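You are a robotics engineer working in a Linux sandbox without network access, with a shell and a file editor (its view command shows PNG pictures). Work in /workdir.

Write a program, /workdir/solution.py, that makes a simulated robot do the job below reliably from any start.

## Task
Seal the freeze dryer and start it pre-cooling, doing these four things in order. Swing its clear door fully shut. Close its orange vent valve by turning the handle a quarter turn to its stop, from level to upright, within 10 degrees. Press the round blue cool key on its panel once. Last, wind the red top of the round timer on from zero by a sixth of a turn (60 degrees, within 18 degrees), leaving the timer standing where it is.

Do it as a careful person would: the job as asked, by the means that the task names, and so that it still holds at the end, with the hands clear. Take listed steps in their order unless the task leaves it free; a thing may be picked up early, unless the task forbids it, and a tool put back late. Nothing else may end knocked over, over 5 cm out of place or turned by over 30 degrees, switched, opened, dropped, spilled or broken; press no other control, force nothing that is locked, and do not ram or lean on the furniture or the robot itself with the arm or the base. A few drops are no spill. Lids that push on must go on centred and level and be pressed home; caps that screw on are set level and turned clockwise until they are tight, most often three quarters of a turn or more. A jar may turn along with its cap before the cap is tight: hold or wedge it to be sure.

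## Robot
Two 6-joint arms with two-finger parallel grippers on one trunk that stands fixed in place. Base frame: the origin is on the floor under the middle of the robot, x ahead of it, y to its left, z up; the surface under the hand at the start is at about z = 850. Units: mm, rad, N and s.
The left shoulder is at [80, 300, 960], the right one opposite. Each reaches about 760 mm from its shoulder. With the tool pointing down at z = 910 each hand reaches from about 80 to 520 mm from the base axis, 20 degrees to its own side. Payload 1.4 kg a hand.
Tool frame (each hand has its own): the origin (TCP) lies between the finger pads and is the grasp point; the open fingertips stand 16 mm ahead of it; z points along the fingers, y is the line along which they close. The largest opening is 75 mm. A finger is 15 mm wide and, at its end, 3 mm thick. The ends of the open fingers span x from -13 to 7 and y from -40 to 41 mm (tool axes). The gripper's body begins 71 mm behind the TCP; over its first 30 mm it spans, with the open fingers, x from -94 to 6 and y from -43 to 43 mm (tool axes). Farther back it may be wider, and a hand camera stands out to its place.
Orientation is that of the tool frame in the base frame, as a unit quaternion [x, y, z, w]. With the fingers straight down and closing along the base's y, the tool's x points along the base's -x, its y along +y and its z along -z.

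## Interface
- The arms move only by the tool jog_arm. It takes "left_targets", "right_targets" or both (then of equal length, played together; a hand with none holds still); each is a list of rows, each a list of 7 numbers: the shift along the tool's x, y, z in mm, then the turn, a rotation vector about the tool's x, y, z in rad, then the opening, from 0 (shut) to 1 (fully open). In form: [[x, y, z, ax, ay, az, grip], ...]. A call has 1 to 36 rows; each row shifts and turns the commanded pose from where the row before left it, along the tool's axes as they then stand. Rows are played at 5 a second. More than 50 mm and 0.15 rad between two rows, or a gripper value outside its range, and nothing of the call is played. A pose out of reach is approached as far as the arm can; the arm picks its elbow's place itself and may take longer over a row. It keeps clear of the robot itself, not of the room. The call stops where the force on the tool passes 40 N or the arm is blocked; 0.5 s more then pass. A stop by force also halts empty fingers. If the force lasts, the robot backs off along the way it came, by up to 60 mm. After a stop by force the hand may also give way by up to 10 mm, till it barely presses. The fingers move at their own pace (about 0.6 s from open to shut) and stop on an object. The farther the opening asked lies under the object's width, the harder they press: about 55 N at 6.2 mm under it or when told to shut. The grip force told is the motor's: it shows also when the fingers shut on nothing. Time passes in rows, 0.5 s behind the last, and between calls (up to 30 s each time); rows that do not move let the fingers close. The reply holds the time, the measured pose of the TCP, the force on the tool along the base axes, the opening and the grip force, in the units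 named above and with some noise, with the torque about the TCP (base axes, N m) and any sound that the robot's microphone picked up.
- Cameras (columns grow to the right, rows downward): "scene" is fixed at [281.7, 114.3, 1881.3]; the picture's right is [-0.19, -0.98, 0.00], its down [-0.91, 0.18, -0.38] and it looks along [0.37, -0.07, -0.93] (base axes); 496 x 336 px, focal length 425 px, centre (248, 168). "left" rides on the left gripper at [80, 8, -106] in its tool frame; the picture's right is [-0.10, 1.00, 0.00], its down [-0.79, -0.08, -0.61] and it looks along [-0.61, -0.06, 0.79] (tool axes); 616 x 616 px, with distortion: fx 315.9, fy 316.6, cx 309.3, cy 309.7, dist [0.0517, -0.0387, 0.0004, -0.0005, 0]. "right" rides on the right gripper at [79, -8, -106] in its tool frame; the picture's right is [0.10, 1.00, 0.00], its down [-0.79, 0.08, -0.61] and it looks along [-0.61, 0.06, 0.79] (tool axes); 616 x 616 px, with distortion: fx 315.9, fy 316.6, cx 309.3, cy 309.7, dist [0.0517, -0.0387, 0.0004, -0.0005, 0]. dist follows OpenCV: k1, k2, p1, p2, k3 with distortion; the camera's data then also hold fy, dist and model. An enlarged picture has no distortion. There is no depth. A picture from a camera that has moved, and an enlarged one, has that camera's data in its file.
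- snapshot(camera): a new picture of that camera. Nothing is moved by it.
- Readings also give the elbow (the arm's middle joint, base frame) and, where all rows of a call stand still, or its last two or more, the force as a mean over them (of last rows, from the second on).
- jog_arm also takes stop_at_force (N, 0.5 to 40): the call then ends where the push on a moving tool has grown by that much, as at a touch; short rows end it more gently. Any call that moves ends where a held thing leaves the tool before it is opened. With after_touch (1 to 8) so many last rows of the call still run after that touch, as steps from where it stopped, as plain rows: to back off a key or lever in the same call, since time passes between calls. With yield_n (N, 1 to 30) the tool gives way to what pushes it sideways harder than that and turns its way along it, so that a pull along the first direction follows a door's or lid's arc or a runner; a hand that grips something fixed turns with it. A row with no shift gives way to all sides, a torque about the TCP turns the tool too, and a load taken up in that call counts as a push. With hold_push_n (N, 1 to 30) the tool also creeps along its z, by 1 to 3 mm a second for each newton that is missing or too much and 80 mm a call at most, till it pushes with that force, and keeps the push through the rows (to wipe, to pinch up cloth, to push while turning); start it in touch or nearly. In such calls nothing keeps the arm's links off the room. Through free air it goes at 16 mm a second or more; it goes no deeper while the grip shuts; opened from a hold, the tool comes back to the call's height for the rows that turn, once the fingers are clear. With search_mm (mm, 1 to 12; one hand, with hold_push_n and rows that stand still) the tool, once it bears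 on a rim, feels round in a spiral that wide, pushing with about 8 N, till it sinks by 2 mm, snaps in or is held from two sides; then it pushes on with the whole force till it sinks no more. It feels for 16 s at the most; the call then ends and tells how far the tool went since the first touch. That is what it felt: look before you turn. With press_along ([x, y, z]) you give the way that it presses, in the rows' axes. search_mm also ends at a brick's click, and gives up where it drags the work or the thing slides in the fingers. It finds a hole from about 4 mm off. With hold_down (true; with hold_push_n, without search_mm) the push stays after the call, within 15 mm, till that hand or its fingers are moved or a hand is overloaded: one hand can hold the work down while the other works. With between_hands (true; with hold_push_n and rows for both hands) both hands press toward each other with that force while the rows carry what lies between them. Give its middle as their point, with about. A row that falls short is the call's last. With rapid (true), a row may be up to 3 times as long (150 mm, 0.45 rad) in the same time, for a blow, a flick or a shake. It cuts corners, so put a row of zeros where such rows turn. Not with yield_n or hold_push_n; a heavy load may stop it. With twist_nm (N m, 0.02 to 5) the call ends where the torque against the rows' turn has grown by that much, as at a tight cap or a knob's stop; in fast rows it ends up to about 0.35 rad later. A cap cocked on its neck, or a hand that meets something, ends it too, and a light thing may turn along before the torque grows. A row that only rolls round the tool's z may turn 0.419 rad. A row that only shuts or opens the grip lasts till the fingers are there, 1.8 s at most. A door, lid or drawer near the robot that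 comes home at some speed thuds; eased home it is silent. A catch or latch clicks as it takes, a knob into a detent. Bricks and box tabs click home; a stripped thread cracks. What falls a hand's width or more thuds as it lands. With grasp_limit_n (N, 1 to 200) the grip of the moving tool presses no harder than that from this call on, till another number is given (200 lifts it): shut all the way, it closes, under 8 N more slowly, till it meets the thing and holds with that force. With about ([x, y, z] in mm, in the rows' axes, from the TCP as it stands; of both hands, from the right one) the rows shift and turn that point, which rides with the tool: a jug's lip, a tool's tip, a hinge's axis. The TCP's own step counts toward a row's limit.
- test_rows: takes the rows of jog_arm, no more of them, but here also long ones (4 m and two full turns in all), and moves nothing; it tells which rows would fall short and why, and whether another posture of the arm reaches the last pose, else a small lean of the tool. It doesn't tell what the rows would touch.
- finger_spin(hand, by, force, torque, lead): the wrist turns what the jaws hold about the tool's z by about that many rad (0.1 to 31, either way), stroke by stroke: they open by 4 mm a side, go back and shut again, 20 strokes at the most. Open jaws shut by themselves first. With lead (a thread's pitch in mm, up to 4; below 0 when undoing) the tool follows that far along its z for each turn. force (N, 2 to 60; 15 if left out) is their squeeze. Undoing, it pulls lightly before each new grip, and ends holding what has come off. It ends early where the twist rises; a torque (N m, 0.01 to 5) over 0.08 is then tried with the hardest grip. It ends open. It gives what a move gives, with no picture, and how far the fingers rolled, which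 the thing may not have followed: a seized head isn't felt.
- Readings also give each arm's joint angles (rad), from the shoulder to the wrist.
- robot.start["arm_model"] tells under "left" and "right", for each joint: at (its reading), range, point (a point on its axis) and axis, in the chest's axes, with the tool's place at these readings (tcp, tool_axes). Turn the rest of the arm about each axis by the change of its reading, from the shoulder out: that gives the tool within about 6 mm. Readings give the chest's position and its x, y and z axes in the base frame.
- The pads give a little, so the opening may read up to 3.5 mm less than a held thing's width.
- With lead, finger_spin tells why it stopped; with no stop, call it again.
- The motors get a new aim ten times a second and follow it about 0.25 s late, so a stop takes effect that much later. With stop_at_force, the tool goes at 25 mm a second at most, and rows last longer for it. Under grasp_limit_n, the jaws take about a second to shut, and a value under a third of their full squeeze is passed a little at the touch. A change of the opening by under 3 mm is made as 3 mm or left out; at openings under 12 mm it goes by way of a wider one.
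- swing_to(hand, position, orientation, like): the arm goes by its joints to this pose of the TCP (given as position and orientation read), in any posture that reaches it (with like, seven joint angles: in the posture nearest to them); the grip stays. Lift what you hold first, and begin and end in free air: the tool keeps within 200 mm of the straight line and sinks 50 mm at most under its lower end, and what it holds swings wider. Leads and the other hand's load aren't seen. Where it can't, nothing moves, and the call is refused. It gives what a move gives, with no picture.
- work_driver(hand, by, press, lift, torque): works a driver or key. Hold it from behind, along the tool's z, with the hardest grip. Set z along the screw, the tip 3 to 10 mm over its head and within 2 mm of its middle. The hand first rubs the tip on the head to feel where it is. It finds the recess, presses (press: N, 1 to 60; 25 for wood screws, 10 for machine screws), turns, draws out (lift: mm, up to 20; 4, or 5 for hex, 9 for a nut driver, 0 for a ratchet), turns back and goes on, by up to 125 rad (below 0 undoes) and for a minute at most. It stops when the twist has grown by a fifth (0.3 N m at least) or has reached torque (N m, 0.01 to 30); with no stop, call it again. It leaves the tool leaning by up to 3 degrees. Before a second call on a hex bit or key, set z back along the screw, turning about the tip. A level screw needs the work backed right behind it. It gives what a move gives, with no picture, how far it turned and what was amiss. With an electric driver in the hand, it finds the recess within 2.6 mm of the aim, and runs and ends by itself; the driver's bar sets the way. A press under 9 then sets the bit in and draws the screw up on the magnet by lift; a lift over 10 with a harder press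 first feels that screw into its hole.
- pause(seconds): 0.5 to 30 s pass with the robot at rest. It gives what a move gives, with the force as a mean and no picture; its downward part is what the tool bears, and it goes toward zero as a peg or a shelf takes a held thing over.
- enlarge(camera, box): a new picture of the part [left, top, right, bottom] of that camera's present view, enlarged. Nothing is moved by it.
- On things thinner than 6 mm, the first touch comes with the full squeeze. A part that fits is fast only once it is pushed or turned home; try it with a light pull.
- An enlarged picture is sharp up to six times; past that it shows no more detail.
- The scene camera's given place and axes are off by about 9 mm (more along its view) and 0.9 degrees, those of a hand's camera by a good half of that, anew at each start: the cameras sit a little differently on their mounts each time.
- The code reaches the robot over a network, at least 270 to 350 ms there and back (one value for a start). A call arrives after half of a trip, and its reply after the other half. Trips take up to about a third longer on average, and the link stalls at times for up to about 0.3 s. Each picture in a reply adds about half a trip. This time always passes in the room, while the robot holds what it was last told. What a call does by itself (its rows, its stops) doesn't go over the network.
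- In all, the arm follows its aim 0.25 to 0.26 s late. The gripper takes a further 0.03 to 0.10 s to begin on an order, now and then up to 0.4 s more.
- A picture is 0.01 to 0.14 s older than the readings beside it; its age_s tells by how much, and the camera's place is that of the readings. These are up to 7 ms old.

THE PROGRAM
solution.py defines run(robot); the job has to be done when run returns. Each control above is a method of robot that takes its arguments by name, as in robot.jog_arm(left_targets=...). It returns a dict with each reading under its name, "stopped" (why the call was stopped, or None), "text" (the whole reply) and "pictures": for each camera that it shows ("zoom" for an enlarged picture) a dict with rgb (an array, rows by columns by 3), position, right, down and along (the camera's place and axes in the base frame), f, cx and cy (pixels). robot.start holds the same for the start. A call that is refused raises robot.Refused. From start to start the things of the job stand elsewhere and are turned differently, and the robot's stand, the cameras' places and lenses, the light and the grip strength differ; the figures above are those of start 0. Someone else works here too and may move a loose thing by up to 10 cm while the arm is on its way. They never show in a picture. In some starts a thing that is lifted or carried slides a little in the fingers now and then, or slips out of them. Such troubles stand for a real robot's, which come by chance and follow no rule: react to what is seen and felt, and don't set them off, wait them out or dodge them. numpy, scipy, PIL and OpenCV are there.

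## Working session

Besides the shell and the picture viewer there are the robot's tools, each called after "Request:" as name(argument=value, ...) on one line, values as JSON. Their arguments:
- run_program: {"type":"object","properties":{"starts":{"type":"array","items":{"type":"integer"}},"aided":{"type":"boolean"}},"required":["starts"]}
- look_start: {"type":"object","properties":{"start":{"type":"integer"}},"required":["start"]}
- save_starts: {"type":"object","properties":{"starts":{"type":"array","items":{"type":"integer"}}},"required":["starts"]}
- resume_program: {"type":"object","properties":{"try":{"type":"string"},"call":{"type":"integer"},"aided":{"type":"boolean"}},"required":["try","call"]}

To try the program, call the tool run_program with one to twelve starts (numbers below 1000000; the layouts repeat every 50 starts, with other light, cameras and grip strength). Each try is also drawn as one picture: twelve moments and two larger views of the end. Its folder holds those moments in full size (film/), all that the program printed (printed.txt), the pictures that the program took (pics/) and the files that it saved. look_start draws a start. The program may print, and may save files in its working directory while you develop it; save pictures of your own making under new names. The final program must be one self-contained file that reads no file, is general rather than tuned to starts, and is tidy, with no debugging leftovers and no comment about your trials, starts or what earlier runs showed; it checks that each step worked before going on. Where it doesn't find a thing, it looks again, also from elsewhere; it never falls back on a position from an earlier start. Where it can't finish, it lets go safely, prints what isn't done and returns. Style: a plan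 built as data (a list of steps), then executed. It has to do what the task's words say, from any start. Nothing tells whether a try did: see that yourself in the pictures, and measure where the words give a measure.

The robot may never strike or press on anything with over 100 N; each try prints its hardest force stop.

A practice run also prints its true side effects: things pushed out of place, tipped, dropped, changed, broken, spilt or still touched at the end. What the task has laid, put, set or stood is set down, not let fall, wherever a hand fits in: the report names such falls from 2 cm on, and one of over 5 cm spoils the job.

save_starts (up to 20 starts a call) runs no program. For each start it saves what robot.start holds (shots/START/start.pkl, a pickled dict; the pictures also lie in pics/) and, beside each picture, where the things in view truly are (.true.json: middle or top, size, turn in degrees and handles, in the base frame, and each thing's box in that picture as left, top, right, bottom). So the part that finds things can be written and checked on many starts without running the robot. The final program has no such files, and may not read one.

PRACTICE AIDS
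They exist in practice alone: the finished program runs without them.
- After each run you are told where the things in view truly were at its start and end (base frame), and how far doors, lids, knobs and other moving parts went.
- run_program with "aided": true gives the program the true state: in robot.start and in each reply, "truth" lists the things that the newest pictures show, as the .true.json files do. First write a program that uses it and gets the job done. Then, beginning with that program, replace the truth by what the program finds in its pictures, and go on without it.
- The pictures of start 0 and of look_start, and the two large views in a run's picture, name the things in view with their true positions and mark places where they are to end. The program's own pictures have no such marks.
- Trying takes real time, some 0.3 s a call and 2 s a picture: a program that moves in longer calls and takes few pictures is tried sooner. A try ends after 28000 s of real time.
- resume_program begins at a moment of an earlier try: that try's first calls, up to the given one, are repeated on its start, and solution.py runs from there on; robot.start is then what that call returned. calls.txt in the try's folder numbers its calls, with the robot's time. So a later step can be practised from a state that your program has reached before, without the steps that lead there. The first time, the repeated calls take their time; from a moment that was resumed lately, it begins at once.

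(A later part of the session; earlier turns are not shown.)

```bash
cd /workdir; ls; wc -l src/*; cat mk.sh; cat src/f_arm.py
```

```text
an1.py
an2.py
an3.py
an4.py
an5.py
an6.py
ba.pkl
ba.py
ba2.pkl
ba2.py
ba3.pkl
ba3.py
ba4.py
ba5.py
ba6.py
cam0.py
dev.py
e1.py
e2.py
e3.py
e4.py
e5.py
e6.py
e7.py
e8.py
e9.py
fit0.py
h0.py
h1.py
keytest.py
keytest_factorial.py
kt.py
kt2.py
lib0.py
mk.sh
mont.py
pics
probe.py
q1.py
q10.py
q11.py
q12.py
q13.py
q14.py
q15.py
q16.py
q17.py
q18.py
q19.py
q2.py
q20.py
q21.py
q3.py
q4.py
q5.py
q6.py
q7.py
q8.py
q9.py
r1.py
r10.py
r11.py
r12.py
r13.py
r2.py
r3.py
r4.py
r5.py
r6.py
r7.py
r8.py
r9.py
runs
shots
solution.py
src
start0
tab.py
trace.py
tv.pkl
v
zz.py
  185 src/a_geometry.py
   72 src/b_camera.py
   72 src/c_hand_shape.py
  180 src/d_dryer.py
   95 src/d_timer.py
   60 src/e_room.py
  301 src/f_arm.py
  138 src/g_planning.py
  325 src/h_job.py
 1428 total
#!/bin/bash
cd /workdir; if [ "$1" = final ]; then cat src/[a-y]_*.py > solution.py; else cat src/[a-y]_*.py trace.py > solution.py; fi


# ---------------------------------------------------------------- an arm

LAGS = np.array([[4, 17, 6.5, 9, 6, 6.5],                       # rad by which friction holds a joint off its aim
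                 [-4, -11, -7, -6.5, -5, -6]]) / 1000           # when it moves backward, and forward
LAG_TRAVEL = np.array([12, 3, 6, 12, 12, 15]) / 1000            # rad of travel over which that lag builds up
STIFFNESS = np.array([80, 80, 80, 20, 10, 10.0])                # N m / rad
ROW_RAD = np.array([0.05, 0.045, 0.06, 0.08, 0.08, 0.11])       # a joint's greatest step in a row
ROW_MM = 26.0
MOST_ROWS = 36
LEAST_BEND = 0.42       # rad: a straighter elbow swings and sticks
FULL_STRETCH = 0.36     # rad: the straightest elbow that the arm allows
RECOIL = np.array([0.09, 0.2, 0.28, 0.32])                      # rad by which the elbow bends back, row by row
OFFSET_SPREAD = np.array([0.6, 0.8, 1.0, 4, 2.5, 3])            # how far a joint may be off its reading


class Arm:
    """One arm, moved by true poses of its tool in the dryer's frame."""

    def __init__(self, robot, side, room):
        self.robot, self.side, self.room = robot, side, room
        self.kinematics = Kinematics(robot.start, side)
        self.reply = robot.start
        self.aim = self.read_pose()
        self.adrift = False         # whether a stop or a full stretch has left the commanded pose unsure
        self.grip = min(1.0, self.gap / FULL_GAP)
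        self.lags = LAGS.copy()
        picture = Picture(robot.start["pictures"][side])
        self.read_mount = inverse(self.kinematics.tool) @ picture.read
        self.found_mount = true_mount(picture, self.read_mount)
        self.offsets = np.zeros(6)
        self.dryer = frame(position=(TABLE_HEIGHT - TABLE) * Z)     # as the joints reach it; over the base until seen
        self.sightings = []

    # readings

    @property
    def gap(self):
        return self.reply[self.side + "_finger_gap"]

    @property
    def force(self):
        """The force on the tool, along the dryer's axes."""
        return np.array(self.reply[self.side + "_ft_force"]) @ self.dryer[:3, :3]

    @property
    def heard_click(self):
        return any("heard" in line and "click" in line for line in self.reply["text"].splitlines())

    def read_pose(self):
        rotation = Rotation.from_quat(self.reply[self.side + "_orientation"]).as_matrix()
        return frame(rotation, self.reply[self.side + "_position"])

    def motor_joints(self, read_pose):
        q = self.kinematics.solve(read_pose)
        return q if np.isfinite(q).all() else np.array(self.reply[self.side + "_joint angles"])[Kinematics.JOINTS]

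    @property
    def joints(self):
        return self.motor_joints(self.read_pose())

    @property
    def pose(self):
        return self.pose_at(self.joints)

    def miss(self, pose):
        return np.linalg.norm(self.pose[:3, 3] - pose[:3, 3])

    # calibration

    @property
    def mount(self):
        return self.read_mount if self.found_mount is None else self.found_mount

    @property
    def shoulder(self):
        return place(inverse(self.dryer), self.kinematics.points[0])

    def base_shift(self, offsets):
        """How far the model with these offsets is out at the starting posture, where the readings are true."""
        return (self.kinematics.forward(self.kinematics.at + offsets) - self.kinematics.tool)[:3, 3]

    @property
    def true_dryer(self):
        return shifted(self.dryer, -self.base_shift(self.offsets))

    def heading(self, point):
        """The direction from the shoulder to a point."""
        return np.degrees(angle_about(Z, X, point - self.shoulder))

    def pose_at(self, q):
        return inverse(self.dryer) @ self.kinematics.forward(q + self.offsets)

    def joints_for(self, pose, least_bend=LEAST_BEND):
        """Motor angles for a true pose or a stack of them; NaN where the arm cannot stand well."""
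        q = self.kinematics.solve(self.dryer @ pose) - self.offsets
        low, high = self.kinematics.low + 0.04, self.kinematics.high - 0.04
        usable = ((q > low) & (q < high)).all(-1) & (q[..., 2] > least_bend)
        return np.where(usable[..., None], q, np.nan)

    def checked(self, q):
        if not np.isfinite(q).all():
            raise Unfinished(f"a pose is out of the {self.side} arm's reach")
        return np.array(q)

    def snapshot(self):
        """A view taken at rest, placed by the calibration as it stands."""
        self.reply = self.robot.pause(seconds=1.0)
        picture = Picture(self.robot.snapshot(camera=self.side)["pictures"][self.side])
        if self.found_mount is None and self.gap > FULL_GAP - 1:
            self.found_mount = true_mount(picture, self.read_mount)
        camera = self.pose_at(self.motor_joints(picture.read @ inverse(self.read_mount))) @ self.mount
        return View(picture, camera, hand_mask(picture, self.mount, self.gap))

    def look(self):
        """A view placed by the dryer's face, on which the arm is calibrated too; None if the face does not show."""
        picture, camera, hidden = self.snapshot()
        face = face_outline(door_open=min(self.room.door_angles, default=90) > 20)
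        sighting = sight_dryer(picture, hidden, face, camera, bool(self.sightings))
        if sighting is None:
            return None
        self.sightings.append((self.motor_joints(picture.read @ inverse(self.read_mount)), sighting))
        self.calibrate()
        return View(picture, sighting.camera, hidden)

    def calibrate(self):
        """Fit the joints' offsets and the dryer's place to all sightings, trusting the newest most."""
        joints = np.array([q for q, _ in self.sightings])
        cameras = np.array([sighting.camera for _, sighting in self.sightings])
        weights = np.array([sighting.weight for _, sighting in self.sightings])
        weights[:-1] *= 0.6

        def dryer(x):
            return frame(turn(Z, x[9]), x[6:9])

        def misfit(x):
            expected = inverse(dryer(x)) @ self.kinematics.forward(joints + np.radians(x[:6])) @ self.mount
            table = x[8] + TABLE - self.base_shift(np.radians(x[:6]))[2]
            return np.r_[np.einsum("nij,nj->ni", weights, pose_gap(expected, cameras)).ravel(),
                         x[:6] / OFFSET_SPREAD, (table - TABLE_HEIGHT) / 3]

        seen = self.kinematics.forward(joints[-1] + self.offsets) @ self.mount @ inverse(cameras[-1])
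        begin = np.r_[np.degrees(self.offsets), seen[:3, 3], np.degrees(np.arctan2(seen[1, 0], seen[0, 0]))]
        x = least_squares(misfit, least_squares(misfit, begin).x, loss="soft_l1", f_scale=2).x
        self.offsets, self.dryer = np.radians(x[:6]), dryer(x)

    # clearance

    def clearance(self, q, gap, ignore=()):
        """Least distance from hand and forearm to the room, for each set of motor angles; -inf for NaN."""
        usable = np.isfinite(q).all(-1)
        result = np.full(usable.shape, -np.inf)
        links = [inverse(self.dryer) @ link for link in self.kinematics.links(q[usable] + self.offsets)]
        elbow, pitch, yaw = self.kinematics.points[2:5]
        parts = [(links[5] @ self.kinematics.tool, hand_balls(gap)),
                 (links[3], np.array([[*(yaw + 20 * unit(yaw - self.kinematics.wrist)), 44], [*pitch, 40]])),
                 (links[2], np.c_[np.linspace(elbow, pitch, 6), np.full(6, 50)])]
        least = [(self.room.distance(np.einsum("nij,kj->nki", pose[:, :3, :3], balls[:, :3]) + pose[:, None, :3, 3],
                                     ignore) - balls[:, 3]).min(-1) for pose, balls in parts]
        result[usable] = np.min(least, 0)
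        return result

    # motion

    def play(self, poses, **options):
        """Send motor poses as the rows of one call."""
        poses = np.concatenate([[self.aim], poses])
        rows = [[*map(float, step[:3, 3]), *map(float, log_rot(step[:3, :3])), float(self.grip)]
                for step in inverse(poses[:-1]) @ poses[1:]]
        self.reply = self.robot.jog_arm(**{self.side + "_targets": rows}, **options)
        self.aim = poses[-1]
        self.adrift |= not (self.kinematics.solve(poses)[:, 2] > LEAST_BEND).all()
        if self.reply["stopped"] or "out of reach" in self.reply["text"]:
            self.aim, self.adrift = self.read_pose(), True
        if self.reply["stopped"]:
            raise Unfinished(f"the {self.side} arm was stopped: {self.reply['stopped']}")

    def anchor(self):
        """In free air: command the arm to where it stands, if its commanded pose is unsure."""
        if self.adrift:
            pose = self.read_pose()
            self.reply = self.robot.swing_to(hand=self.side, position=pose[:3, 3].tolist(),
                                             orientation=Rotation.from_matrix(pose[:3, :3]).as_quat().tolist(),
                                             like=list(self.reply[self.side + "_joint angles"]))
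            self.aim, self.adrift = pose, False

    def play_led(self, path):
        """Go through motor angles, one set a row, by aims that keep ahead of the joints' friction; returns the last aim."""
        here, aims = self.joints, []
        lag = np.clip(here - self.motor_joints(self.aim), -0.04, 0.04)
        for q in path:
            full = self.lags[(q > here).astype(int), np.arange(6)]
            lag = full + (lag - full) * np.exp(-np.abs(q - here) / LAG_TRAVEL)
            aims.append(q - lag)
            here = q
        self.play(self.kinematics.forward(np.array(aims)))
        return aims[-1]

    def follow(self, path, pace=1.0, touching=False):
        """Go through motor angles with soft starts and ends; True if a click was heard."""
        path = np.vstack([self.joints, self.checked(path)])
        places = self.kinematics.forward(path)[:, :3, 3]
        rows = np.maximum((np.abs(np.diff(path, axis=0)) / ROW_RAD).max(1),
                          np.linalg.norm(np.diff(places, axis=0), axis=1) / ROW_MM) / pace
        clock = np.r_[0, np.cumsum(rows + 1e-6)]
        cuts = np.linspace(0, clock[-1], int(np.ceil(clock[-1] / (MOST_ROWS - 9))) + 1)
        clicked = False
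        for begin, end in zip(cuts, cuts[1:]):
            times = begin + (end - begin) * eased(end - begin)
            q = np.transpose([np.interp(times, clock, column) for column in path.T])
            aim = self.play_led(q)
            clicked |= self.heard_click
        if not touching and not self.adrift:
            way = (path[-1] > path[-2]).astype(int), np.arange(6)
            built_up = np.abs(q[-1] - aim - self.lags[way]) < 0.001
            self.lags[way] += 0.5 * built_up * np.clip(self.joints - q[-1], -0.006, 0.006)
        return clicked

    def glide(self, pose, pace=1.0, touching=False):
        """Go straight to a pose."""
        way = self.joints_for(between(self.pose, pose, 8, 0.06), FULL_STRETCH)
        return self.follow(np.vstack([way[:-1][np.isfinite(way[:-1]).all(1)], way[-1]]), pace, touching)

    def settle(self, pose, tolerance):
        """Go slowly to a nearby pose and creep on until within the tolerance; returns the distance left."""
        self.glide(pose, 0.4)
        for _ in range(4):
            if not tolerance < self.miss(pose) < 12:
                break
            self.glide(pose, 0.4, touching=True)
        return self.miss(pose)

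    def bear(self, q, forces):
        """Go through motor angles, one set a row, while the soft joints press on what is held with these forces."""
        q = self.checked(q)
        levers = self.kinematics.levers(q, self.kinematics.forward(q)[:, :3, 3])
        self.play(self.kinematics.forward(q + np.einsum("nij,ni->nj", levers, forces @ self.dryer[:3, :3].T) / STIFFNESS))

    def stiffness(self, q, point):
        """By how many N / mm the tool's push along x grows on a point that holds it fast."""
        levers = self.kinematics.levers(q, place(self.dryer, point))
        return np.linalg.inv(levers / STIFFNESS @ np.swapaxes(levers, -1, -2))[..., 0, 0] / 1000

    def poke(self, pose, point):
        """Press a key that the tool touches in this pose: briskly in, as far as to its click, and briskly out again."""
        stiffness = self.stiffness(self.checked(self.joints_for(pose, 0)), point)
        firm, depths = 1.7 + 17 / stiffness, np.arange(-12, 20, 0.1)
        inward = self.joints_for(shifted(pose, np.outer(depths, X)), FULL_STRETCH)
        inward = self.checked(inward[:max(1, np.isfinite(inward).all(1).sum())])
        strokes = [[-11, -9.5, *np.arange(firm, -8, -4.5)[::-1], firm]]
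        strokes += [[firm + more * (1.5 + 5 / stiffness)] * 2 for more in (1, 2, 3)]
        try:
            for stroke in strokes:
                self.play_led(inward[np.searchsorted(depths[:len(inward) - 1], stroke)])
                if self.heard_click or self.force[0] < -30:
                    break
        finally:
            outward = self.joints_for(shifted(self.pose, np.outer(np.arange(2, 80, 0.1), -X)), 0)
            self.play_led(outward[np.searchsorted(outward[:-1, 2], outward[0, 2] + RECOIL)])

    def set_gap(self, gap, squeeze=200):
        self.grip = float(np.clip(gap / FULL_GAP, 0, 1))
        if abs(gap - self.gap) > 1:
            self.play([self.aim], grasp_limit_n=squeeze)

    def back_off(self, distance):
        """Draw the tool back along its axis, or as nearly so as the arm reaches."""
        for drift in (0, 0.3, 0.6, 1):
            goal = shifted(backed(self.pose, distance), drift * distance * ring(-1, 0, self.heading(self.pose[:3, 3])))
            if np.isfinite(self.joints_for(goal)).all():
                break
        self.glide(goal, 0.5)
        self.anchor()

    def travel(self, pose, margin=20.0):
        """Go to a pose through free air, by a higher way if the direct one passes too near something."""
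        self.anchor()
        start, goal = self.joints, self.checked(self.joints_for(pose))

        def detours(q):
            poses = [shifted(self.pose_at(q), (-back, 0, up))
                     for back, up in ((20, 50), (70, 30), (0, 100), (70, 100), (150, 80), (60, 170))]
            return [[]] + [[via] for via in self.joints_for(np.array(poses)) if np.isfinite(via).all()]

        ends = self.clearance(np.array([start, goal]), self.gap)
        best = None
        for first, last in sorted(product(detours(start), detours(goal)), key=lambda pair: sum(map(len, pair))):
            stops = [start, *first, *last, goal]
            way = np.vstack([np.linspace(a, b, int(np.abs(b - a).max() / 0.03) + 2) for a, b in zip(stops, stops[1:])])
            places = self.pose_at(way)[:, :3, 3]
            wanted = np.minimum(margin, np.min([end + 0.2 * np.linalg.norm(places - at, axis=1) - 2
                                                for end, at in zip(ends, places[[0, -1]])], 0))
            spare = (self.clearance(way, self.gap) - wanted).min()
            if best is None or spare > best[0]:
                best = spare, way
            if spare >= 0:
                break
        if best[0] < -margin / 2:
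            raise Unfinished(f"there is no free way for the {self.side} arm")
        self.follow(best[1][1:])
```

```bash
cd /workdir; cat src/h_job.py
```

```text
# ---------------------------------------------------------------- the job

class Job:
    """The steps, their checks and what is known so far."""

    def __init__(self, robot):
        self.robot, self.room = robot, Room()
        self.arms = self.left, self.right = [Arm(robot, side, self.room) for side in ("left", "right")]
        self.overhead_timer = None      # the timer's place as the scene camera last saw it, in the base frame
        self.door = self.valve = None
        self.door_latched = self.timer_measured = self.timer_nudged = False
        self.failed_holds = []
        self.pokes = 0
        self.wound_until = 0.0          # the time at which the timer will be back at zero

    @property
    def time(self):
        return max(arm.reply["time"] for arm in self.arms)

    @property
    def wound(self):
        return max(self.wound_until - self.time, 0) * RUN_DOWN

    @wound.setter
    def wound(self, angle):
        self.wound_until = self.time + angle / RUN_DOWN

    # looking

    @staticmethod
    def lookout(arm, inward, height):
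        """A pose close to the body, heading inward by an angle, with the camera facing ahead."""
        side = 1 if arm.side == "left" else -1
        return frame(attitude(-side * inward, 22), arm.shoulder * (1, 1, 0) + (350, -side * 70, height))

    def find_dryer(self, arm):
        if not arm.sightings and arm.pose[2, 3] < TABLE + 100:
            arm.glide(shifted(arm.pose, 70 * Z))
        for inward, height in ((32, 20), (15, 50), (50, 50), (0, 0), (32, 90)):
            arm.follow(arm.joints_for(self.lookout(arm, inward, height))[None])
            view = arm.look()
            if view:
                return view
        raise Unfinished("the dryer is nowhere to be seen")

    def parking(self, arm):
        return shifted(self.lookout(arm, 10, 20), (-30, 90 if arm.side == "left" else -90, 0))

    def park(self, arm):
        arm.set_gap(FULL_GAP)
        arm.travel(self.parking(arm))

    def read_panel(self, measure):
        """A measure of the dryer's face, taken by the right hand from one place after another until it succeeds."""
        self.right.set_gap(FULL_GAP)
        for position, yaw, pitch in (((-170, -110, -20), 15, 25), ((-200, -110, 25), 22, 20), ((-150, -140, -10), 30, 15)):
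            self.right.travel(frame(attitude(yaw, pitch), position))
            view = self.right.look()
            result = view and measure(view)
            if result is not None:
                return result
        raise Unfinished("the dryer's panel cannot be read")

    def glance_at_timer(self):
        """Keep track of the timer with the scene camera; True if it has been moved."""
        picture = Picture(self.robot.snapshot(camera="scene")["pictures"]["scene"])
        seen = spot_timer(View(picture, picture.read, np.zeros_like(picture.light)), TABLE_HEIGHT)
        if seen is None:
            return False
        rim = CAP_PROFILE[1][1]
        seen = picture.on_plane(picture.project([seen + rim * Z], picture.read), picture.read, 2, TABLE_HEIGHT + rim)[0]
        if self.overhead_timer is None:
            self.overhead_timer = seen
        if self.room.timer is None:
            self.room.timer = place(inverse(self.right.true_dryer), seen) * (1, 1, 0) + TABLE * Z
        shift = (seen - self.overhead_timer) @ self.right.dryer[:3, :3]
        if np.linalg.norm(shift) < 12:
            return False
        self.overhead_timer, self.room.timer, self.timer_measured = seen, self.room.timer + shift, False
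        return True

    def see_timer(self, arm):
        """The view from where the arm stands, if it shows the timer, whose place is then noted."""
        view = arm.snapshot()
        timer = spot_timer(view, TABLE)
        if timer is None and self.room.timer is not None:
            timer = fit_timer(view, self.room.timer)
        self.timer_measured = timer is not None
        if timer is None:
            return None
        if self.room.timer is not None and np.linalg.norm(timer - self.room.timer) > 8:
            self.overhead_timer = None
        self.room.timer = timer
        return view

    def find_timer(self, arms):
        """Measure the timer's place with a hand's camera, searching the table if it is not where it was thought."""
        self.glance_at_timer()
        if self.timer_measured:
            return
        places = [] if self.room.timer is None else [self.room.timer]
        places += [np.array([x, y, TABLE]) for x, y in product((-120, -300), (-60, -260, 140))]
        for where in places:
            arm = min(arms, key=lambda arm: np.linalg.norm(where - arm.shoulder))
            pose = timer_lookout(arm, where)
            if pose is not None:
                self.use(arm)
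                arm.travel(pose)
                if self.see_timer(arm):
                    return
        raise Unfinished("the timer is nowhere to be seen")

    def use(self, arm):
        """Open this hand and bring the other one out of its way."""
        other = self.left if arm is self.right else self.right
        if other.miss(self.parking(other)) > 150:
            self.park(other)
        arm.set_gap(FULL_GAP)

    # the steps

    def survey(self):
        views = [self.find_dryer(arm) for arm in self.arms]
        self.door = max(door_angle(views, least=10), 42)
        self.room.door_angles = [self.door - 15, self.door, self.door + 8]
        self.glance_at_timer()

    def surveyed(self):
        return self.door is not None

    def shut_door(self):
        arm, begin = self.left, self.door + 14
        self.use(arm)
        arm.travel(backed(door_touch(begin), 40))
        arm.set_gap(0)
        self.room.door_angles = list(np.linspace(0, self.door, 5))
        try:
            self.door_latched = arm.follow(arm.joints_for(door_touch(np.linspace(begin, 8, 12))), 0.45, touching=True)
            for angle in np.arange(6.0, -4, -2):
                if self.door_latched and angle < 2 or arm.force[0] < -30:
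                    break
                self.door_latched |= arm.glide(door_touch(angle), 0.3, touching=True)
        finally:
            arm.back_off(80)

    def door_is_shut(self):
        self.park(self.left)
        self.right.travel(frame(attitude(35, 22), (-260, -140, 0)))
        view = self.right.look()
        if view:
            self.door = door_angle([view])
        self.room.door_angles = [self.door]
        return self.door <= 3

    def turn_valve(self):
        arm = self.right
        self.use(arm)
        if self.valve is None:
            self.valve = self.read_panel(valve_angle)
        self.glance_at_timer()
        if self.room.timer is None or np.linalg.norm(self.room.timer - VALVE) < 380:
            self.find_timer([arm])
        stroke = valve_stroke(arm, self.valve, self.failed_holds)
        if stroke is None:
            raise Unfinished("the valve is out of reach")
        clearance, hold, end = stroke
        if clearance < TIGHT and self.room.timer is not None and not self.timer_nudged:
            return self.nudge_timer(timer_nudge(arm, self.valve))
        pose = hold.pose(self.valve)
        arm.set_gap(hold.gap)
        arm.travel(backed(pose, VALVE_STANDOFF))
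        arm.look()
        if self.glance_at_timer():
            raise Unfinished("the timer was moved")
        try:
            arm.settle(backed(pose, 22), 2.5)
            if arm.settle(pose, 2.5) > 8:
                raise Unfinished("the fingers did not get round the valve")
            arm.set_gap(0, VALVE_SQUEEZE)
            if not hold.width - 4 < arm.gap < hold.width + 16:
                raise Unfinished("the fingers missed the valve")
            arm.follow(arm.joints_for(hold.pose(np.linspace(self.valve, end, 12)), FULL_STRETCH), 0.5, touching=True)
        except Unfinished:
            self.failed_holds.append(hold)
            raise
        finally:
            self.valve = None
            arm.set_gap(hold.gap)
            arm.back_off(VALVE_STANDOFF)

    def valve_is_closed(self):
        self.valve = self.read_panel(valve_angle)
        return self.valve >= 90 - VALVE_TOLERANCE

    def press_key(self):
        """One firm press: the key switches over anew each time that it is touched."""
        if self.pokes and self.is_cooling():
            return
        arm, gap, pose = key_touch(self.arms)
        self.use(arm)
        arm.set_gap(gap)
        arm.travel(shifted(pose, -STANDOFF * X))
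        try:
            for distance in (35, 15, 12):
                arm.look()
                miss = arm.settle(shifted(pose, -distance * X), distance / 5)
            if miss > 6:
                raise Unfinished("the finger did not get to the key")
            self.pokes += 1
            arm.poke(shifted(pose, (self.pokes - 1) * X), KEY)
        finally:
            arm.back_off(STANDOFF - 12)

    def is_cooling(self):
        self.use(self.right)
        return self.read_panel(display_width) > 0.6

    def reach_for_timer(self, angle):
        """Bring a hand in front of the timer, set for turning its top by an angle."""
        winding = winding_stroke(self.arms, self.room.timer, angle)
        if winding is None or winding.clearance < 0:
            self.timer_measured = False
            raise Unfinished("the timer is out of reach")
        self.use(winding.arm)
        winding.arm.travel(backed(timer_hold(self.room.timer, winding.heading, winding.pitch), STANDOFF))
        return winding

    def nudge_timer(self, offset):
        _, arm, pitch, heading, _ = self.reach_for_timer(0)
        try:
            self.grasp_timer(arm, heading, pitch)
            self.timer_nudged = True
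            arm.settle(shifted(arm.pose, offset), 4)
            self.room.timer, self.overhead_timer, self.timer_measured = self.room.timer + offset, None, False
        finally:
            arm.set_gap(FULL_GAP)
            arm.back_off(STANDOFF)

    def wind_timer(self):
        self.find_timer(self.arms)
        _, arm, pitch, heading, sweep = self.reach_for_timer(WIND_AIM + FOOT_SLIP - self.wound)
        try:
            view = self.grasp_timer(arm, heading, pitch)
            timer = self.room.timer
            before, mark = scale_marks(view, timer), index_mark(view, timer)
            drift = arm.pose[:3, 3] - timer_hold(timer, heading, pitch)[:3, 3]
            q = arm.joints_for(shifted(timer_hold(timer, heading - sweep * eased(abs(sweep) / 3.5), pitch), drift))
            ramp = -WIND_PRESS * eased(5)[:, None] * Z
            arm.bear([arm.joints] * len(ramp), ramp)
            held = arm.pose
            arm.bear(q, [ramp[-1]] * len(q))
            turned = np.degrees(angle_about(Z, arm.pose[:3, 1], held[:3, 1]))
            self.wound += turned - FOOT_SLIP
            arm.bear([q[-1]] * len(ramp), ramp[-1] - 0.85 * ramp)
        finally:
            arm.set_gap(FULL_GAP)
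            arm.back_off(40)
        view = self.see_timer(arm)
        if view:
            seen, mark_now = top_turn(before, scale_marks(view, self.room.timer), turned), index_mark(view, self.room.timer)
            self.wound += 0 if seen is None else seen - turned
            self.wound += 0 if mark is None or mark_now is None else FOOT_SLIP - wrapped(mark - mark_now)
        arm.back_off(STANDOFF - 40)

    def grasp_timer(self, arm, heading, pitch):
        """Close in on the timer by sight and take it by its top; returns the last view before the fingers reach it."""
        for distance, allowance in ((STANDOFF, 40), (40, 12)):
            expected = self.room.timer
            arm.glide(backed(timer_hold(expected, heading, pitch), distance), 0.5)
            view = self.see_timer(arm)
            if view is None or np.linalg.norm(self.room.timer - expected) > allowance:
                raise Unfinished("the timer was moved")
        if arm.settle(timer_hold(self.room.timer, heading, pitch), 1.5) > 5:
            raise Unfinished("the fingers did not get round the timer")
        arm.set_gap(0, TIMER_SQUEEZE)
        if abs(arm.gap - 2 * TIMER_RADIUS) > 4:
            raise Unfinished("the fingers missed the timer")
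        return view

    def timer_is_wound(self):
        return abs(self.wound - WIND_AIM) <= WIND_TOLERANCE

    def stand_clear(self):
        for arm in self.arms:
            try:
                if arm.sightings:
                    self.park(arm)
            except (Unfinished, self.robot.Refused) as trouble:
                print(f"The {arm.side} arm stays where it is: {trouble}")


Step = namedtuple("Step", "name act check tries")

PLAN = [
    Step("find the dryer", Job.survey, Job.surveyed, 2),
    Step("shut the door", Job.shut_door, Job.door_is_shut, 3),
    Step("close the vent valve", Job.turn_valve, Job.valve_is_closed, 8),
    Step("press the cool key", Job.press_key, Job.is_cooling, 3),
    Step("wind the timer", Job.wind_timer, Job.timer_is_wound, 8),
]


def carry_out(job, step):
    """Work at a step until its check holds; False if it never does."""
    for _ in range(step.tries):
        try:
            step.act(job)
            if step.check(job):
                return True
        except (Unfinished, job.robot.Refused) as trouble:
            print(f"{step.name}: {trouble}")
    return False


def run(robot):
    job = Job(robot)
    for index, step in enumerate(PLAN):
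        if not carry_out(job, step):
            print("Not done:", ", ".join(step.name for step in PLAN[index:]))
            break
    else:
        print(f"All done; the timer is wound by {job.wound:.0f} degrees.")
    job.stand_clear()
```

```bash
cd /workdir; cat src/a_geometry.py src/g_planning.py src/e_room.py
```

```text
"""Seal the freeze dryer, start it pre-cooling and wind the timer.

Each arm is first calibrated against the dryer's panel with its own camera. All
planning is then done in true places, and turned into motor poses at the end.
Lengths are in mm; angles are in degrees unless a name says otherwise.
"""
from collections import namedtuple
from itertools import product

import cv2
import numpy as np
from scipy.ndimage import map_coordinates
from scipy.optimize import least_squares
from scipy.spatial.transform import Rotation

X, Y, Z = np.eye(3)

STANDOFF = 75.0         # from where a hand closes in on a thing
VALVE_STANDOFF = 45.0
TIGHT = 3.0             # less clearance than this means a touch
VALVE_SQUEEZE = 14      # N
VALVE_OVERTURN = 6      # how far the hand turns on past upright, to take up the play
VALVE_TOLERANCE = 5
NUDGE = 22.0            # how far the timer is slid if it stands in the valve's way
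TIMER_SQUEEZE = 28      # N
WIND_PRESS = 10.0       # N downward, which keeps the timer's foot from turning along
WIND_AIM = 62.0         # a sixth of a turn, and a little for what runs down meanwhile
WIND_TOLERANCE = 7
FOOT_SLIP = 3.0         # by how much the timer's foot turns along in a stroke, where that cannot be seen
RUN_DOWN = 0.1          # degrees a second: the timer makes one turn an hour


class Unfinished(Exception):
    """A step cannot be carried out."""


# ---------------------------------------------------------------- geometry

def unit(v):
    return v / np.linalg.norm(v, axis=-1, keepdims=True)


def spin(axis, rad):
    """Rotation matrix about a unit axis, or a stack of them for an array of angles."""
    k = np.array([[0, -axis[2], axis[1]], [axis[2], 0, -axis[0]], [-axis[1], axis[0], 0]])
    rad = np.asarray(rad, float)[..., None, None]
    return np.eye(3) + np.sin(rad) * k + (1 - np.cos(rad)) * (k @ k)


def turn(axis, degrees):
    return spin(axis, np.radians(degrees))


def exp_rot(vector):
    return Rotation.from_rotvec(vector).as_matrix()


def log_rot(matrix):
    return Rotation.from_matrix(matrix).as_rotvec()


def frame(rotation=np.eye(3), position=(0, 0, 0)):
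    """Homogeneous pose, or a stack of them."""
    shape = np.broadcast_shapes(np.shape(rotation)[:-2], np.shape(position)[:-1])
    pose = np.zeros(shape + (4, 4))
    pose[..., :3, :3], pose[..., :3, 3], pose[..., 3, 3] = rotation, position, 1
    return pose


def inverse(pose):
    return np.linalg.inv(pose)


def place(pose, points):
    """Points of a frame, in the frame that the pose is given in."""
    return np.asarray(points, float) @ pose[:3, :3].T + pose[:3, 3]


def shifted(pose, offset):
    return frame(position=offset) @ pose


def backed(pose, distance):
    """The pose drawn back along its own z."""
    return pose @ frame(position=-np.asarray(distance, float)[..., None] * Z)


def attitude(yaw, pitch, roll=0):
    """Tool axes: heading to the left, dip under level, and roll from camera-below."""
    return turn(Z, yaw) @ turn(Y, np.add(pitch, 90)) @ turn(Z, roll)


def angle_about(axis, a, b):
    """Angle in rad about an axis that takes direction a to direction b."""
    return np.arctan2(np.cross(a, b) @ axis, (a * b).sum(-1) - (a @ axis) * (b @ axis))


def wrapped(degrees, period=360):
    return (degrees + period / 2) % period - period / 2


def ring(radius, height, angles=range(0, 360, 5)):
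    """Points on a level circle about the z axis."""
    return turn(Z, angles) @ (radius, 0, height)


def box_corners(low, high):
    return np.array(list(product(*zip(low, high))), float)


def between(a, b, step_mm, step_rad):
    """Poses along the straight way from a to b, without a."""
    shift, rotation = b[:3, 3] - a[:3, 3], log_rot(a[:3, :3].T @ b[:3, :3])
    count = int(max(1, np.ceil(np.linalg.norm(shift) / step_mm), np.ceil(np.linalg.norm(rotation) / step_rad)))
    share = np.arange(1, count + 1)[:, None] / count
    return frame(a[:3, :3] @ exp_rot(share * rotation), a[:3, 3] + share * shift)


def eased(rows):
    """Shares of a way after each row, for a way of so many rows at full speed that starts and ends softly."""
    ramp = int(np.clip(2 + rows / 2, 2, 8))
    ticks = np.arange(int(np.ceil(rows)) + ramp) + 0.5
    speed = np.sin(np.pi / 2 * np.minimum(np.minimum(ticks, ticks[::-1]) / ramp, 1)) ** 2
    return np.cumsum(speed) / speed.sum()


class Kinematics:
    """One arm: a swivel, three parallel pitch joints, a wrist yaw and a roll."""

    JOINTS = [0, 1, 3, 4, 5, 6]

    def __init__(self, start, side):
        model = start["arm_model"][side]
        chest = frame(np.transpose(start["chest axes"]), start["chest position"])
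        self.at = np.array(model["at"])[self.JOINTS]
        self.low, self.high = np.array(model["range"])[self.JOINTS].T
        self.points = place(chest, model["point"])[self.JOINTS]
        self.axes = unit(np.array(model["axis"])[self.JOINTS]) @ chest[:3, :3].T
        self.tool = chest @ frame(exp_rot(log_rot(np.transpose(model["tool_axes"]))), model["tcp"])
        along = (self.points[4] - self.points[5]) @ self.axes[5]
        self.wrist = self.points[5] + along * self.axes[5]

    def links(self, q):
        """The motion of each link from the model's own posture."""
        motion, links = np.eye(4), []
        for j, (point, axis) in enumerate(zip(self.points, self.axes)):
            rotation = spin(axis, q[..., j] - self.at[j])
            motion = motion @ frame(rotation, point - rotation @ point)
            links.append(motion)
        return links

    def forward(self, q):
        return self.links(q)[-1] @ self.tool

    def levers(self, q, point):
        """How a point that rides with the tool moves as each joint turns, in m / rad: a column for each joint."""
        return np.stack([np.cross(link[..., :3, :3] @ axis, point - link[..., :3, :3] @ pivot - link[..., :3, 3])
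                         for link, pivot, axis in zip(self.links(q), self.points, self.axes)], -1) / 1000

    def solve(self, pose):
        """Joint angles, elbow up, for a pose or a stack of poses; NaN out of reach."""
        base, shoulder, elbow, pitch = self.points[:4]
        up, normal, _, _, yaw_axis, roll_axis = self.axes
        motion = pose @ inverse(self.tool)
        wrist = motion[..., :3, :3] @ self.wrist + motion[..., :3, 3]
        swivel = angle_about(up, self.wrist - base, wrist - base)
        undo = spin(up, -swivel)
        rest = undo @ motion[..., :3, :3]
        wrist = base + np.einsum("...ij,...j->...i", undo, wrist - base)
        pointing = rest @ roll_axis
        sense = np.sign(normal @ np.cross(yaw_axis, roll_axis))
        yaw = sense * (np.arcsin(np.clip(pointing @ normal, -1, 1)) - np.arcsin(roll_axis @ normal))
        dip = angle_about(normal, spin(yaw_axis, yaw) @ roll_axis, pointing)
        unrolled = spin(normal, dip) @ spin(yaw_axis, yaw)
        roll = angle_about(roll_axis, yaw_axis, np.swapaxes(unrolled, -1, -2) @ rest @ yaw_axis)
        span = wrist - spin(normal, dip) @ (self.wrist - pitch) - shoulder
        upper, fore = elbow - shoulder, pitch - elbow
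        with np.errstate(invalid="ignore"):
            bend = np.arccos(((span ** 2).sum(-1) - upper @ upper - fore @ fore)
                             / (2 * np.linalg.norm(upper) * np.linalg.norm(fore)))
        bend = bend - angle_about(normal, upper, fore)
        lift = angle_about(normal, upper + spin(normal, bend) @ fore, span)
        q = self.at + np.stack([swivel, lift, bend, dip - lift - bend, yaw, roll], -1)
        middle = (self.low + self.high) / 2
        return middle + wrapped(q - middle, 2 * np.pi)


# ---------------------------------------------------------------- choosing how to do each step

def door_touch(angle):
    """The pose in which the shut fingertips touch the outside of the door."""
    return door_frame(angle) @ backed(frame(attitude(np.divide(angle, 2), 5), (-DOOR_HALF[0], -165, 20)), TIP_AHEAD)


class ValveHold(namedtuple("ValveHold", "yaw pitch roll along")):
    """A hold on the valve's bar, in its middle or some way along its rising half.

    The roll on the level bar is 0 or -180 for a hold on its ends, and 90 or -90 for one on its faces.
    """

    @property
    def width(self):
        return 2 * BAR_HALF[1 if self.roll % 180 == 0 else 2]

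    @property
    def gap(self):
        return self.width + 17

    def askew(self, angle):
        """The angle between the fingers' pads and the sides of the bar that they hold."""
        return np.degrees(np.abs(np.arcsin(turn(X, self.roll + np.asarray(angle)) @ Y @ attitude(self.yaw, self.pitch) @ Z)))

    def pose(self, angle):
        """The tool's pose with the bar at an angle: the fingers square to it, both tips well over its front edge."""
        upright = attitude(self.yaw, self.pitch)
        sideways = turn(X, self.roll + np.asarray(angle)) @ Z @ upright
        roll = np.degrees(np.arctan2(sideways[..., 1], sideways[..., 0]))
        rotation = upright @ turn(Z, wrapped(roll - self.roll - angle, 180) + self.roll + angle)
        past_axis = (4 + self.width / 2 * np.abs(rotation[..., 0, 1])) / upright[0, 2]
        point = VALVE + turn(X, angle) @ (-6, self.along, 0)
        return backed(frame(rotation, point), TIP_AHEAD - past_axis) @ frame(position=2 * X)


Stroke = namedtuple("Stroke", "clearance hold end")


def valve_stroke(arm, angle, failed=()):
    """The first of the strokes that bring the bar upright at the least risk; None if the valve is out of reach."""
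    marks = np.linspace(angle, 90 + VALVE_OVERTURN, max(2, round((90 - angle) / 15) + 1))
    grips = (-180, 0), (-90, 0), (-90, 13), (0, 0), (90, 0)
    holds = [ValveHold(yaw, pitch, *grip) for yaw, pitch, grip in product(range(-20, 47, 6), range(4, 33, 2), grips)]
    rooms, risks = [], []
    for hold in holds:
        q = arm.joints_for(backed(hold.pose(marks), np.array([[0], [20], [VALVE_STANDOFF]])))
        rooms.append(arm.clearance(q, hold.gap, ("valve", "cabinet")).min(0))
        off_cabinet, slack = arm.clearance(q[0], hold.gap, ("valve", "timer")), np.nan_to_num(q[0, :, 2] - LEAST_BEND)
        risks.append(1 + 30 * np.exp(-rooms[-1] / 4.5) + 5 * np.exp(-off_cabinet / 3) + 3 * np.exp(-slack / 0.12)
                     + (np.hypot(hold.yaw, hold.pitch) / 40) ** 2 + (hold.askew(marks) / 22) ** 4 + hold.along / 20
                     + 5 * sum(np.linalg.norm(np.subtract(hold, other)) < 10 for other in failed))
    rooms, risks = np.array(rooms), np.array(risks)
    if arm.room.timer is not None:
        rooms = np.minimum(rooms, timer_distance(bar_corners(marks), arm.room.timer).min(1) + TIGHT)
    plans = {len(marks) - 1: (0, Stroke(np.inf, None, None))}       # the risk and the best way on from each mark
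    for first in reversed(range(len(marks) - 1)):
        options = []
        for last in range(first + 1, len(marks)):
            best = np.argmin(risks[:, first:last + 1].max(1))
            clearance = min(rooms[best, first:last + 1].min(), plans[last][1].clearance)
            options.append((risks[best, first:last + 1].max() + plans[last][0], Stroke(clearance, holds[best], marks[last])))
        plans[first] = min(options, key=lambda option: option[0])
    risk, stroke = plans[0]
    return stroke if np.isfinite(risk) else None


def timer_nudge(arm, angle):
    """A small shift of the timer that leaves room to turn the valve, and to wind the timer afterwards."""
    timer, options = arm.room.timer, []
    for offset in ring(NUDGE, 0, range(90, 271, 45)):
        arm.room.timer = timer + offset
        plans = valve_stroke(arm, angle), winding_stroke([arm], arm.room.timer, WIND_AIM)
        valve, winding = (plan.clearance if plan else 0 for plan in plans)
        options.append((min(valve, 12) + min(winding, 25) / 5, tuple(offset)))
    arm.room.timer = timer
    return np.array(max(options)[1])


KeyTouch = namedtuple("KeyTouch", "arm gap pose")


def key_touch(arms):
    """The squarest way to touch the cool key with reach to spare: by the shut tips or, for more reach, by one open tip."""
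    yaw, pitch, roll, aside = np.array(list(product(range(-45, 46, 3), range(-27, 0, 3), (0, -90, 90), (4, 8)))).T
    rotations, depths, options = attitude(yaw, pitch, roll), np.r_[-4:9:0.5, 9:20:2], []
    for arm, gap in product(arms, (0, FULL_GAP)):
        corners = np.vstack(finger_section(TIP_AHEAD, gap)) @ np.swapaxes(rotations, 1, 2)
        foremost = corners[np.arange(len(corners)), np.argmax(corners[..., 0], 1)]
        poses = frame(rotations, KEY + np.outer(aside, unit(arm.shoulder * (0, 1, 1))) - foremost)
        q = arm.joints_for(shifted(poses, depths[:, None, None] * X), FULL_STRETCH)
        reach = np.where(np.isfinite(q).all(-1), depths[:, None], -np.inf).max(0)
        q = arm.joints_for(poses, 0)
        stiffness = arm.stiffness(np.where(np.isfinite(q), q, np.nan_to_num(arm.joints)), KEY)
        merits = (3 * np.minimum(reach, 9) + 1.3 * reach - 8 * np.abs(np.log(stiffness / 3.5)) - np.hypot(yaw, pitch + 9) / 5
                  - aside - 4 * (gap > 0) - 2 * (roll != 0) + 3 * (arm.side == "right"))
        options += [(merit, KeyTouch(arm, gap, pose)) for merit, pose in zip(merits, poses) if np.isfinite(merit)]
    for _, touch in sorted(options, key=lambda option: -option[0]):
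        q = touch.arm.joints_for(shifted(touch.pose, np.outer((4, 20, 40, STANDOFF), -X)), FULL_STRETCH)
        if touch.arm.clearance(q, touch.gap, ("cabinet",)).min() > 15:
            return touch
    raise Unfinished("the cool key is out of reach")


def timer_hold(timer, heading, pitch):
    """The pose in which the fingers hold the timer's top by its widest part, well above the foot."""
    corner = timer + ring(9 - pitch / 6, TIMER_SEAM + 6.5, heading)
    return frame(attitude(heading, pitch), corner) @ frame(position=(-FINGER_EDGE, 0, -TIP_AHEAD))


Winding = namedtuple("Winding", "clearance arm pitch heading sweep")


def winding_stroke(arms, timer, angle):
    """The best first stroke for turning the timer's top clockwise by an angle; None if it is out of reach."""
    options = []
    pitches, counts = (80, 70, 60, 52, 45, 39, 34, 30, 27, 24), range(1, max(2, 1 + int(abs(angle) / 15)))
    for arm, pitch, aside, strokes in product(arms, pitches, range(-30, 31, 10), counts):
        headings = arm.heading(timer) + aside + np.linspace(0.5, -0.5, 3) * angle / strokes
        q = arm.joints_for(backed(timer_hold(timer, headings, pitch), np.array([[0], [30], [STANDOFF]])))
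        if np.isfinite(q).all():
            clearance = arm.clearance(q, FULL_GAP, ("timer",)).min()
            merit = (min(clearance, 15) + min(clearance, 40) / 3 + 30 * min(q[..., 2].min(), 0.8) + pitch / 10
                     - abs(aside) / 10 - 4 * strokes)
            options.append((merit, len(options), Winding(clearance, arm, pitch, headings[0], angle / strokes)))
    return max(options)[2] if options else None


def timer_lookout(arm, timer):
    """A pose well above the timer from which the hand's camera sees it, or None."""
    for back, pitch in product((130, 190), (60, 50, 40, 30)):
        pose = backed(frame(attitude(arm.heading(timer), pitch), timer + (TIMER_HEIGHT + 20) * Z), back)
        q = arm.joints_for(pose[None])
        if arm.clearance(q, FULL_GAP)[0] > 30 and q[0, 2] > LEAST_BEND + 0.2:
            return pose
    return None


# ---------------------------------------------------------------- what the arms must keep clear of


def hand_balls(gap):
    """Centres and radii of balls that outline the hand."""
    balls = []
    for z in (16, 8, 0, -10, -21, -32, -48, -64):
        for corners in finger_section(z, gap):
            balls += [[*point, 0] for point in np.linspace(corners[:2], corners[2:], 4).reshape(-1, 3)]
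    balls += [[x, y, -80, 10] for x in np.linspace(-85, -3, 4) for y in np.linspace(-38, 38, 4)]
    balls += [[-42, 0, z, 31] for z in (-110, -135, -160, -185)]
    balls += [[x, 0, -114, 10] for x in (0, 17, 34, 51, 68)]
    balls += [[85, y, -114, 16] for y in (-8, 8)]
    return np.array(balls, float)


def box_distance(points, low, high):
    excess = np.maximum(np.subtract(low, points), np.subtract(points, high))
    return np.linalg.norm(np.maximum(excess, 0), axis=-1) + np.minimum(excess.max(-1), 0)


def rod_distance(across, along, radius, low, high):
    """Distance to a cylinder, from the offsets across its axis and the place along it."""
    return box_distance(np.stack([np.linalg.norm(across, axis=-1), along], -1), (-radius, low), (radius, high))


def timer_distance(points, timer):
    """Distance to the timer: a cylinder with its upper edge bevelled."""
    across, height = np.linalg.norm(points[..., :2] - timer[:2], axis=-1), points[..., 2] - TABLE
    bevel = 0.5 * (across - TIMER_CROWN) + 0.87 * (height - TIMER_HEIGHT)
    return np.maximum(box_distance(np.stack([across, height], -1), (-TIMER_RADIUS, 0), (TIMER_RADIUS, TIMER_HEIGHT)), bevel)


class Room:
    """The things around the arms, in the dryer's frame."""

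    def __init__(self):
        self.door_angles = []       # where the door may be
        self.timer = None           # its place, once seen

    def distance(self, points, ignore=()):
        """Distance from each point to the nearest thing that is not ignored."""
        gaps = [points[..., 2] - TABLE,
                box_distance(points, (-16, -3, -166), (0, 28, -119)),           # power switch
                box_distance(points, (-8, -73, -11), (0, -51, 11)),             # vacuum key
                box_distance(points, (60, -600, TABLE), (500, -118, 60))]       # things beside the cabinet
        if "cabinet" not in ignore:
            gaps.append(box_distance(points, (-2, -118, TABLE), (500, 335, 128)))
        if "valve" not in ignore:
            gaps.append(rod_distance(points[..., 1:] - VALVE[1:], points[..., 0], 23, VALVE[0] - BAR_HALF[0], 0))
        for angle in self.door_angles:
            local = place(inverse(door_frame(angle)), points)
            gaps.append(box_distance(local, HANDLE - (8, 8, 62), HANDLE + (42, 8, 62)))
            if "door" not in ignore:
                gaps.append(box_distance(local, (-8, -DOOR_WIDTH - 2, -122), (8, 8, 122)))
        if self.timer is not None and "timer" not in ignore:
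            gaps.append(timer_distance(points, self.timer))
        return np.min(gaps, 0)
```

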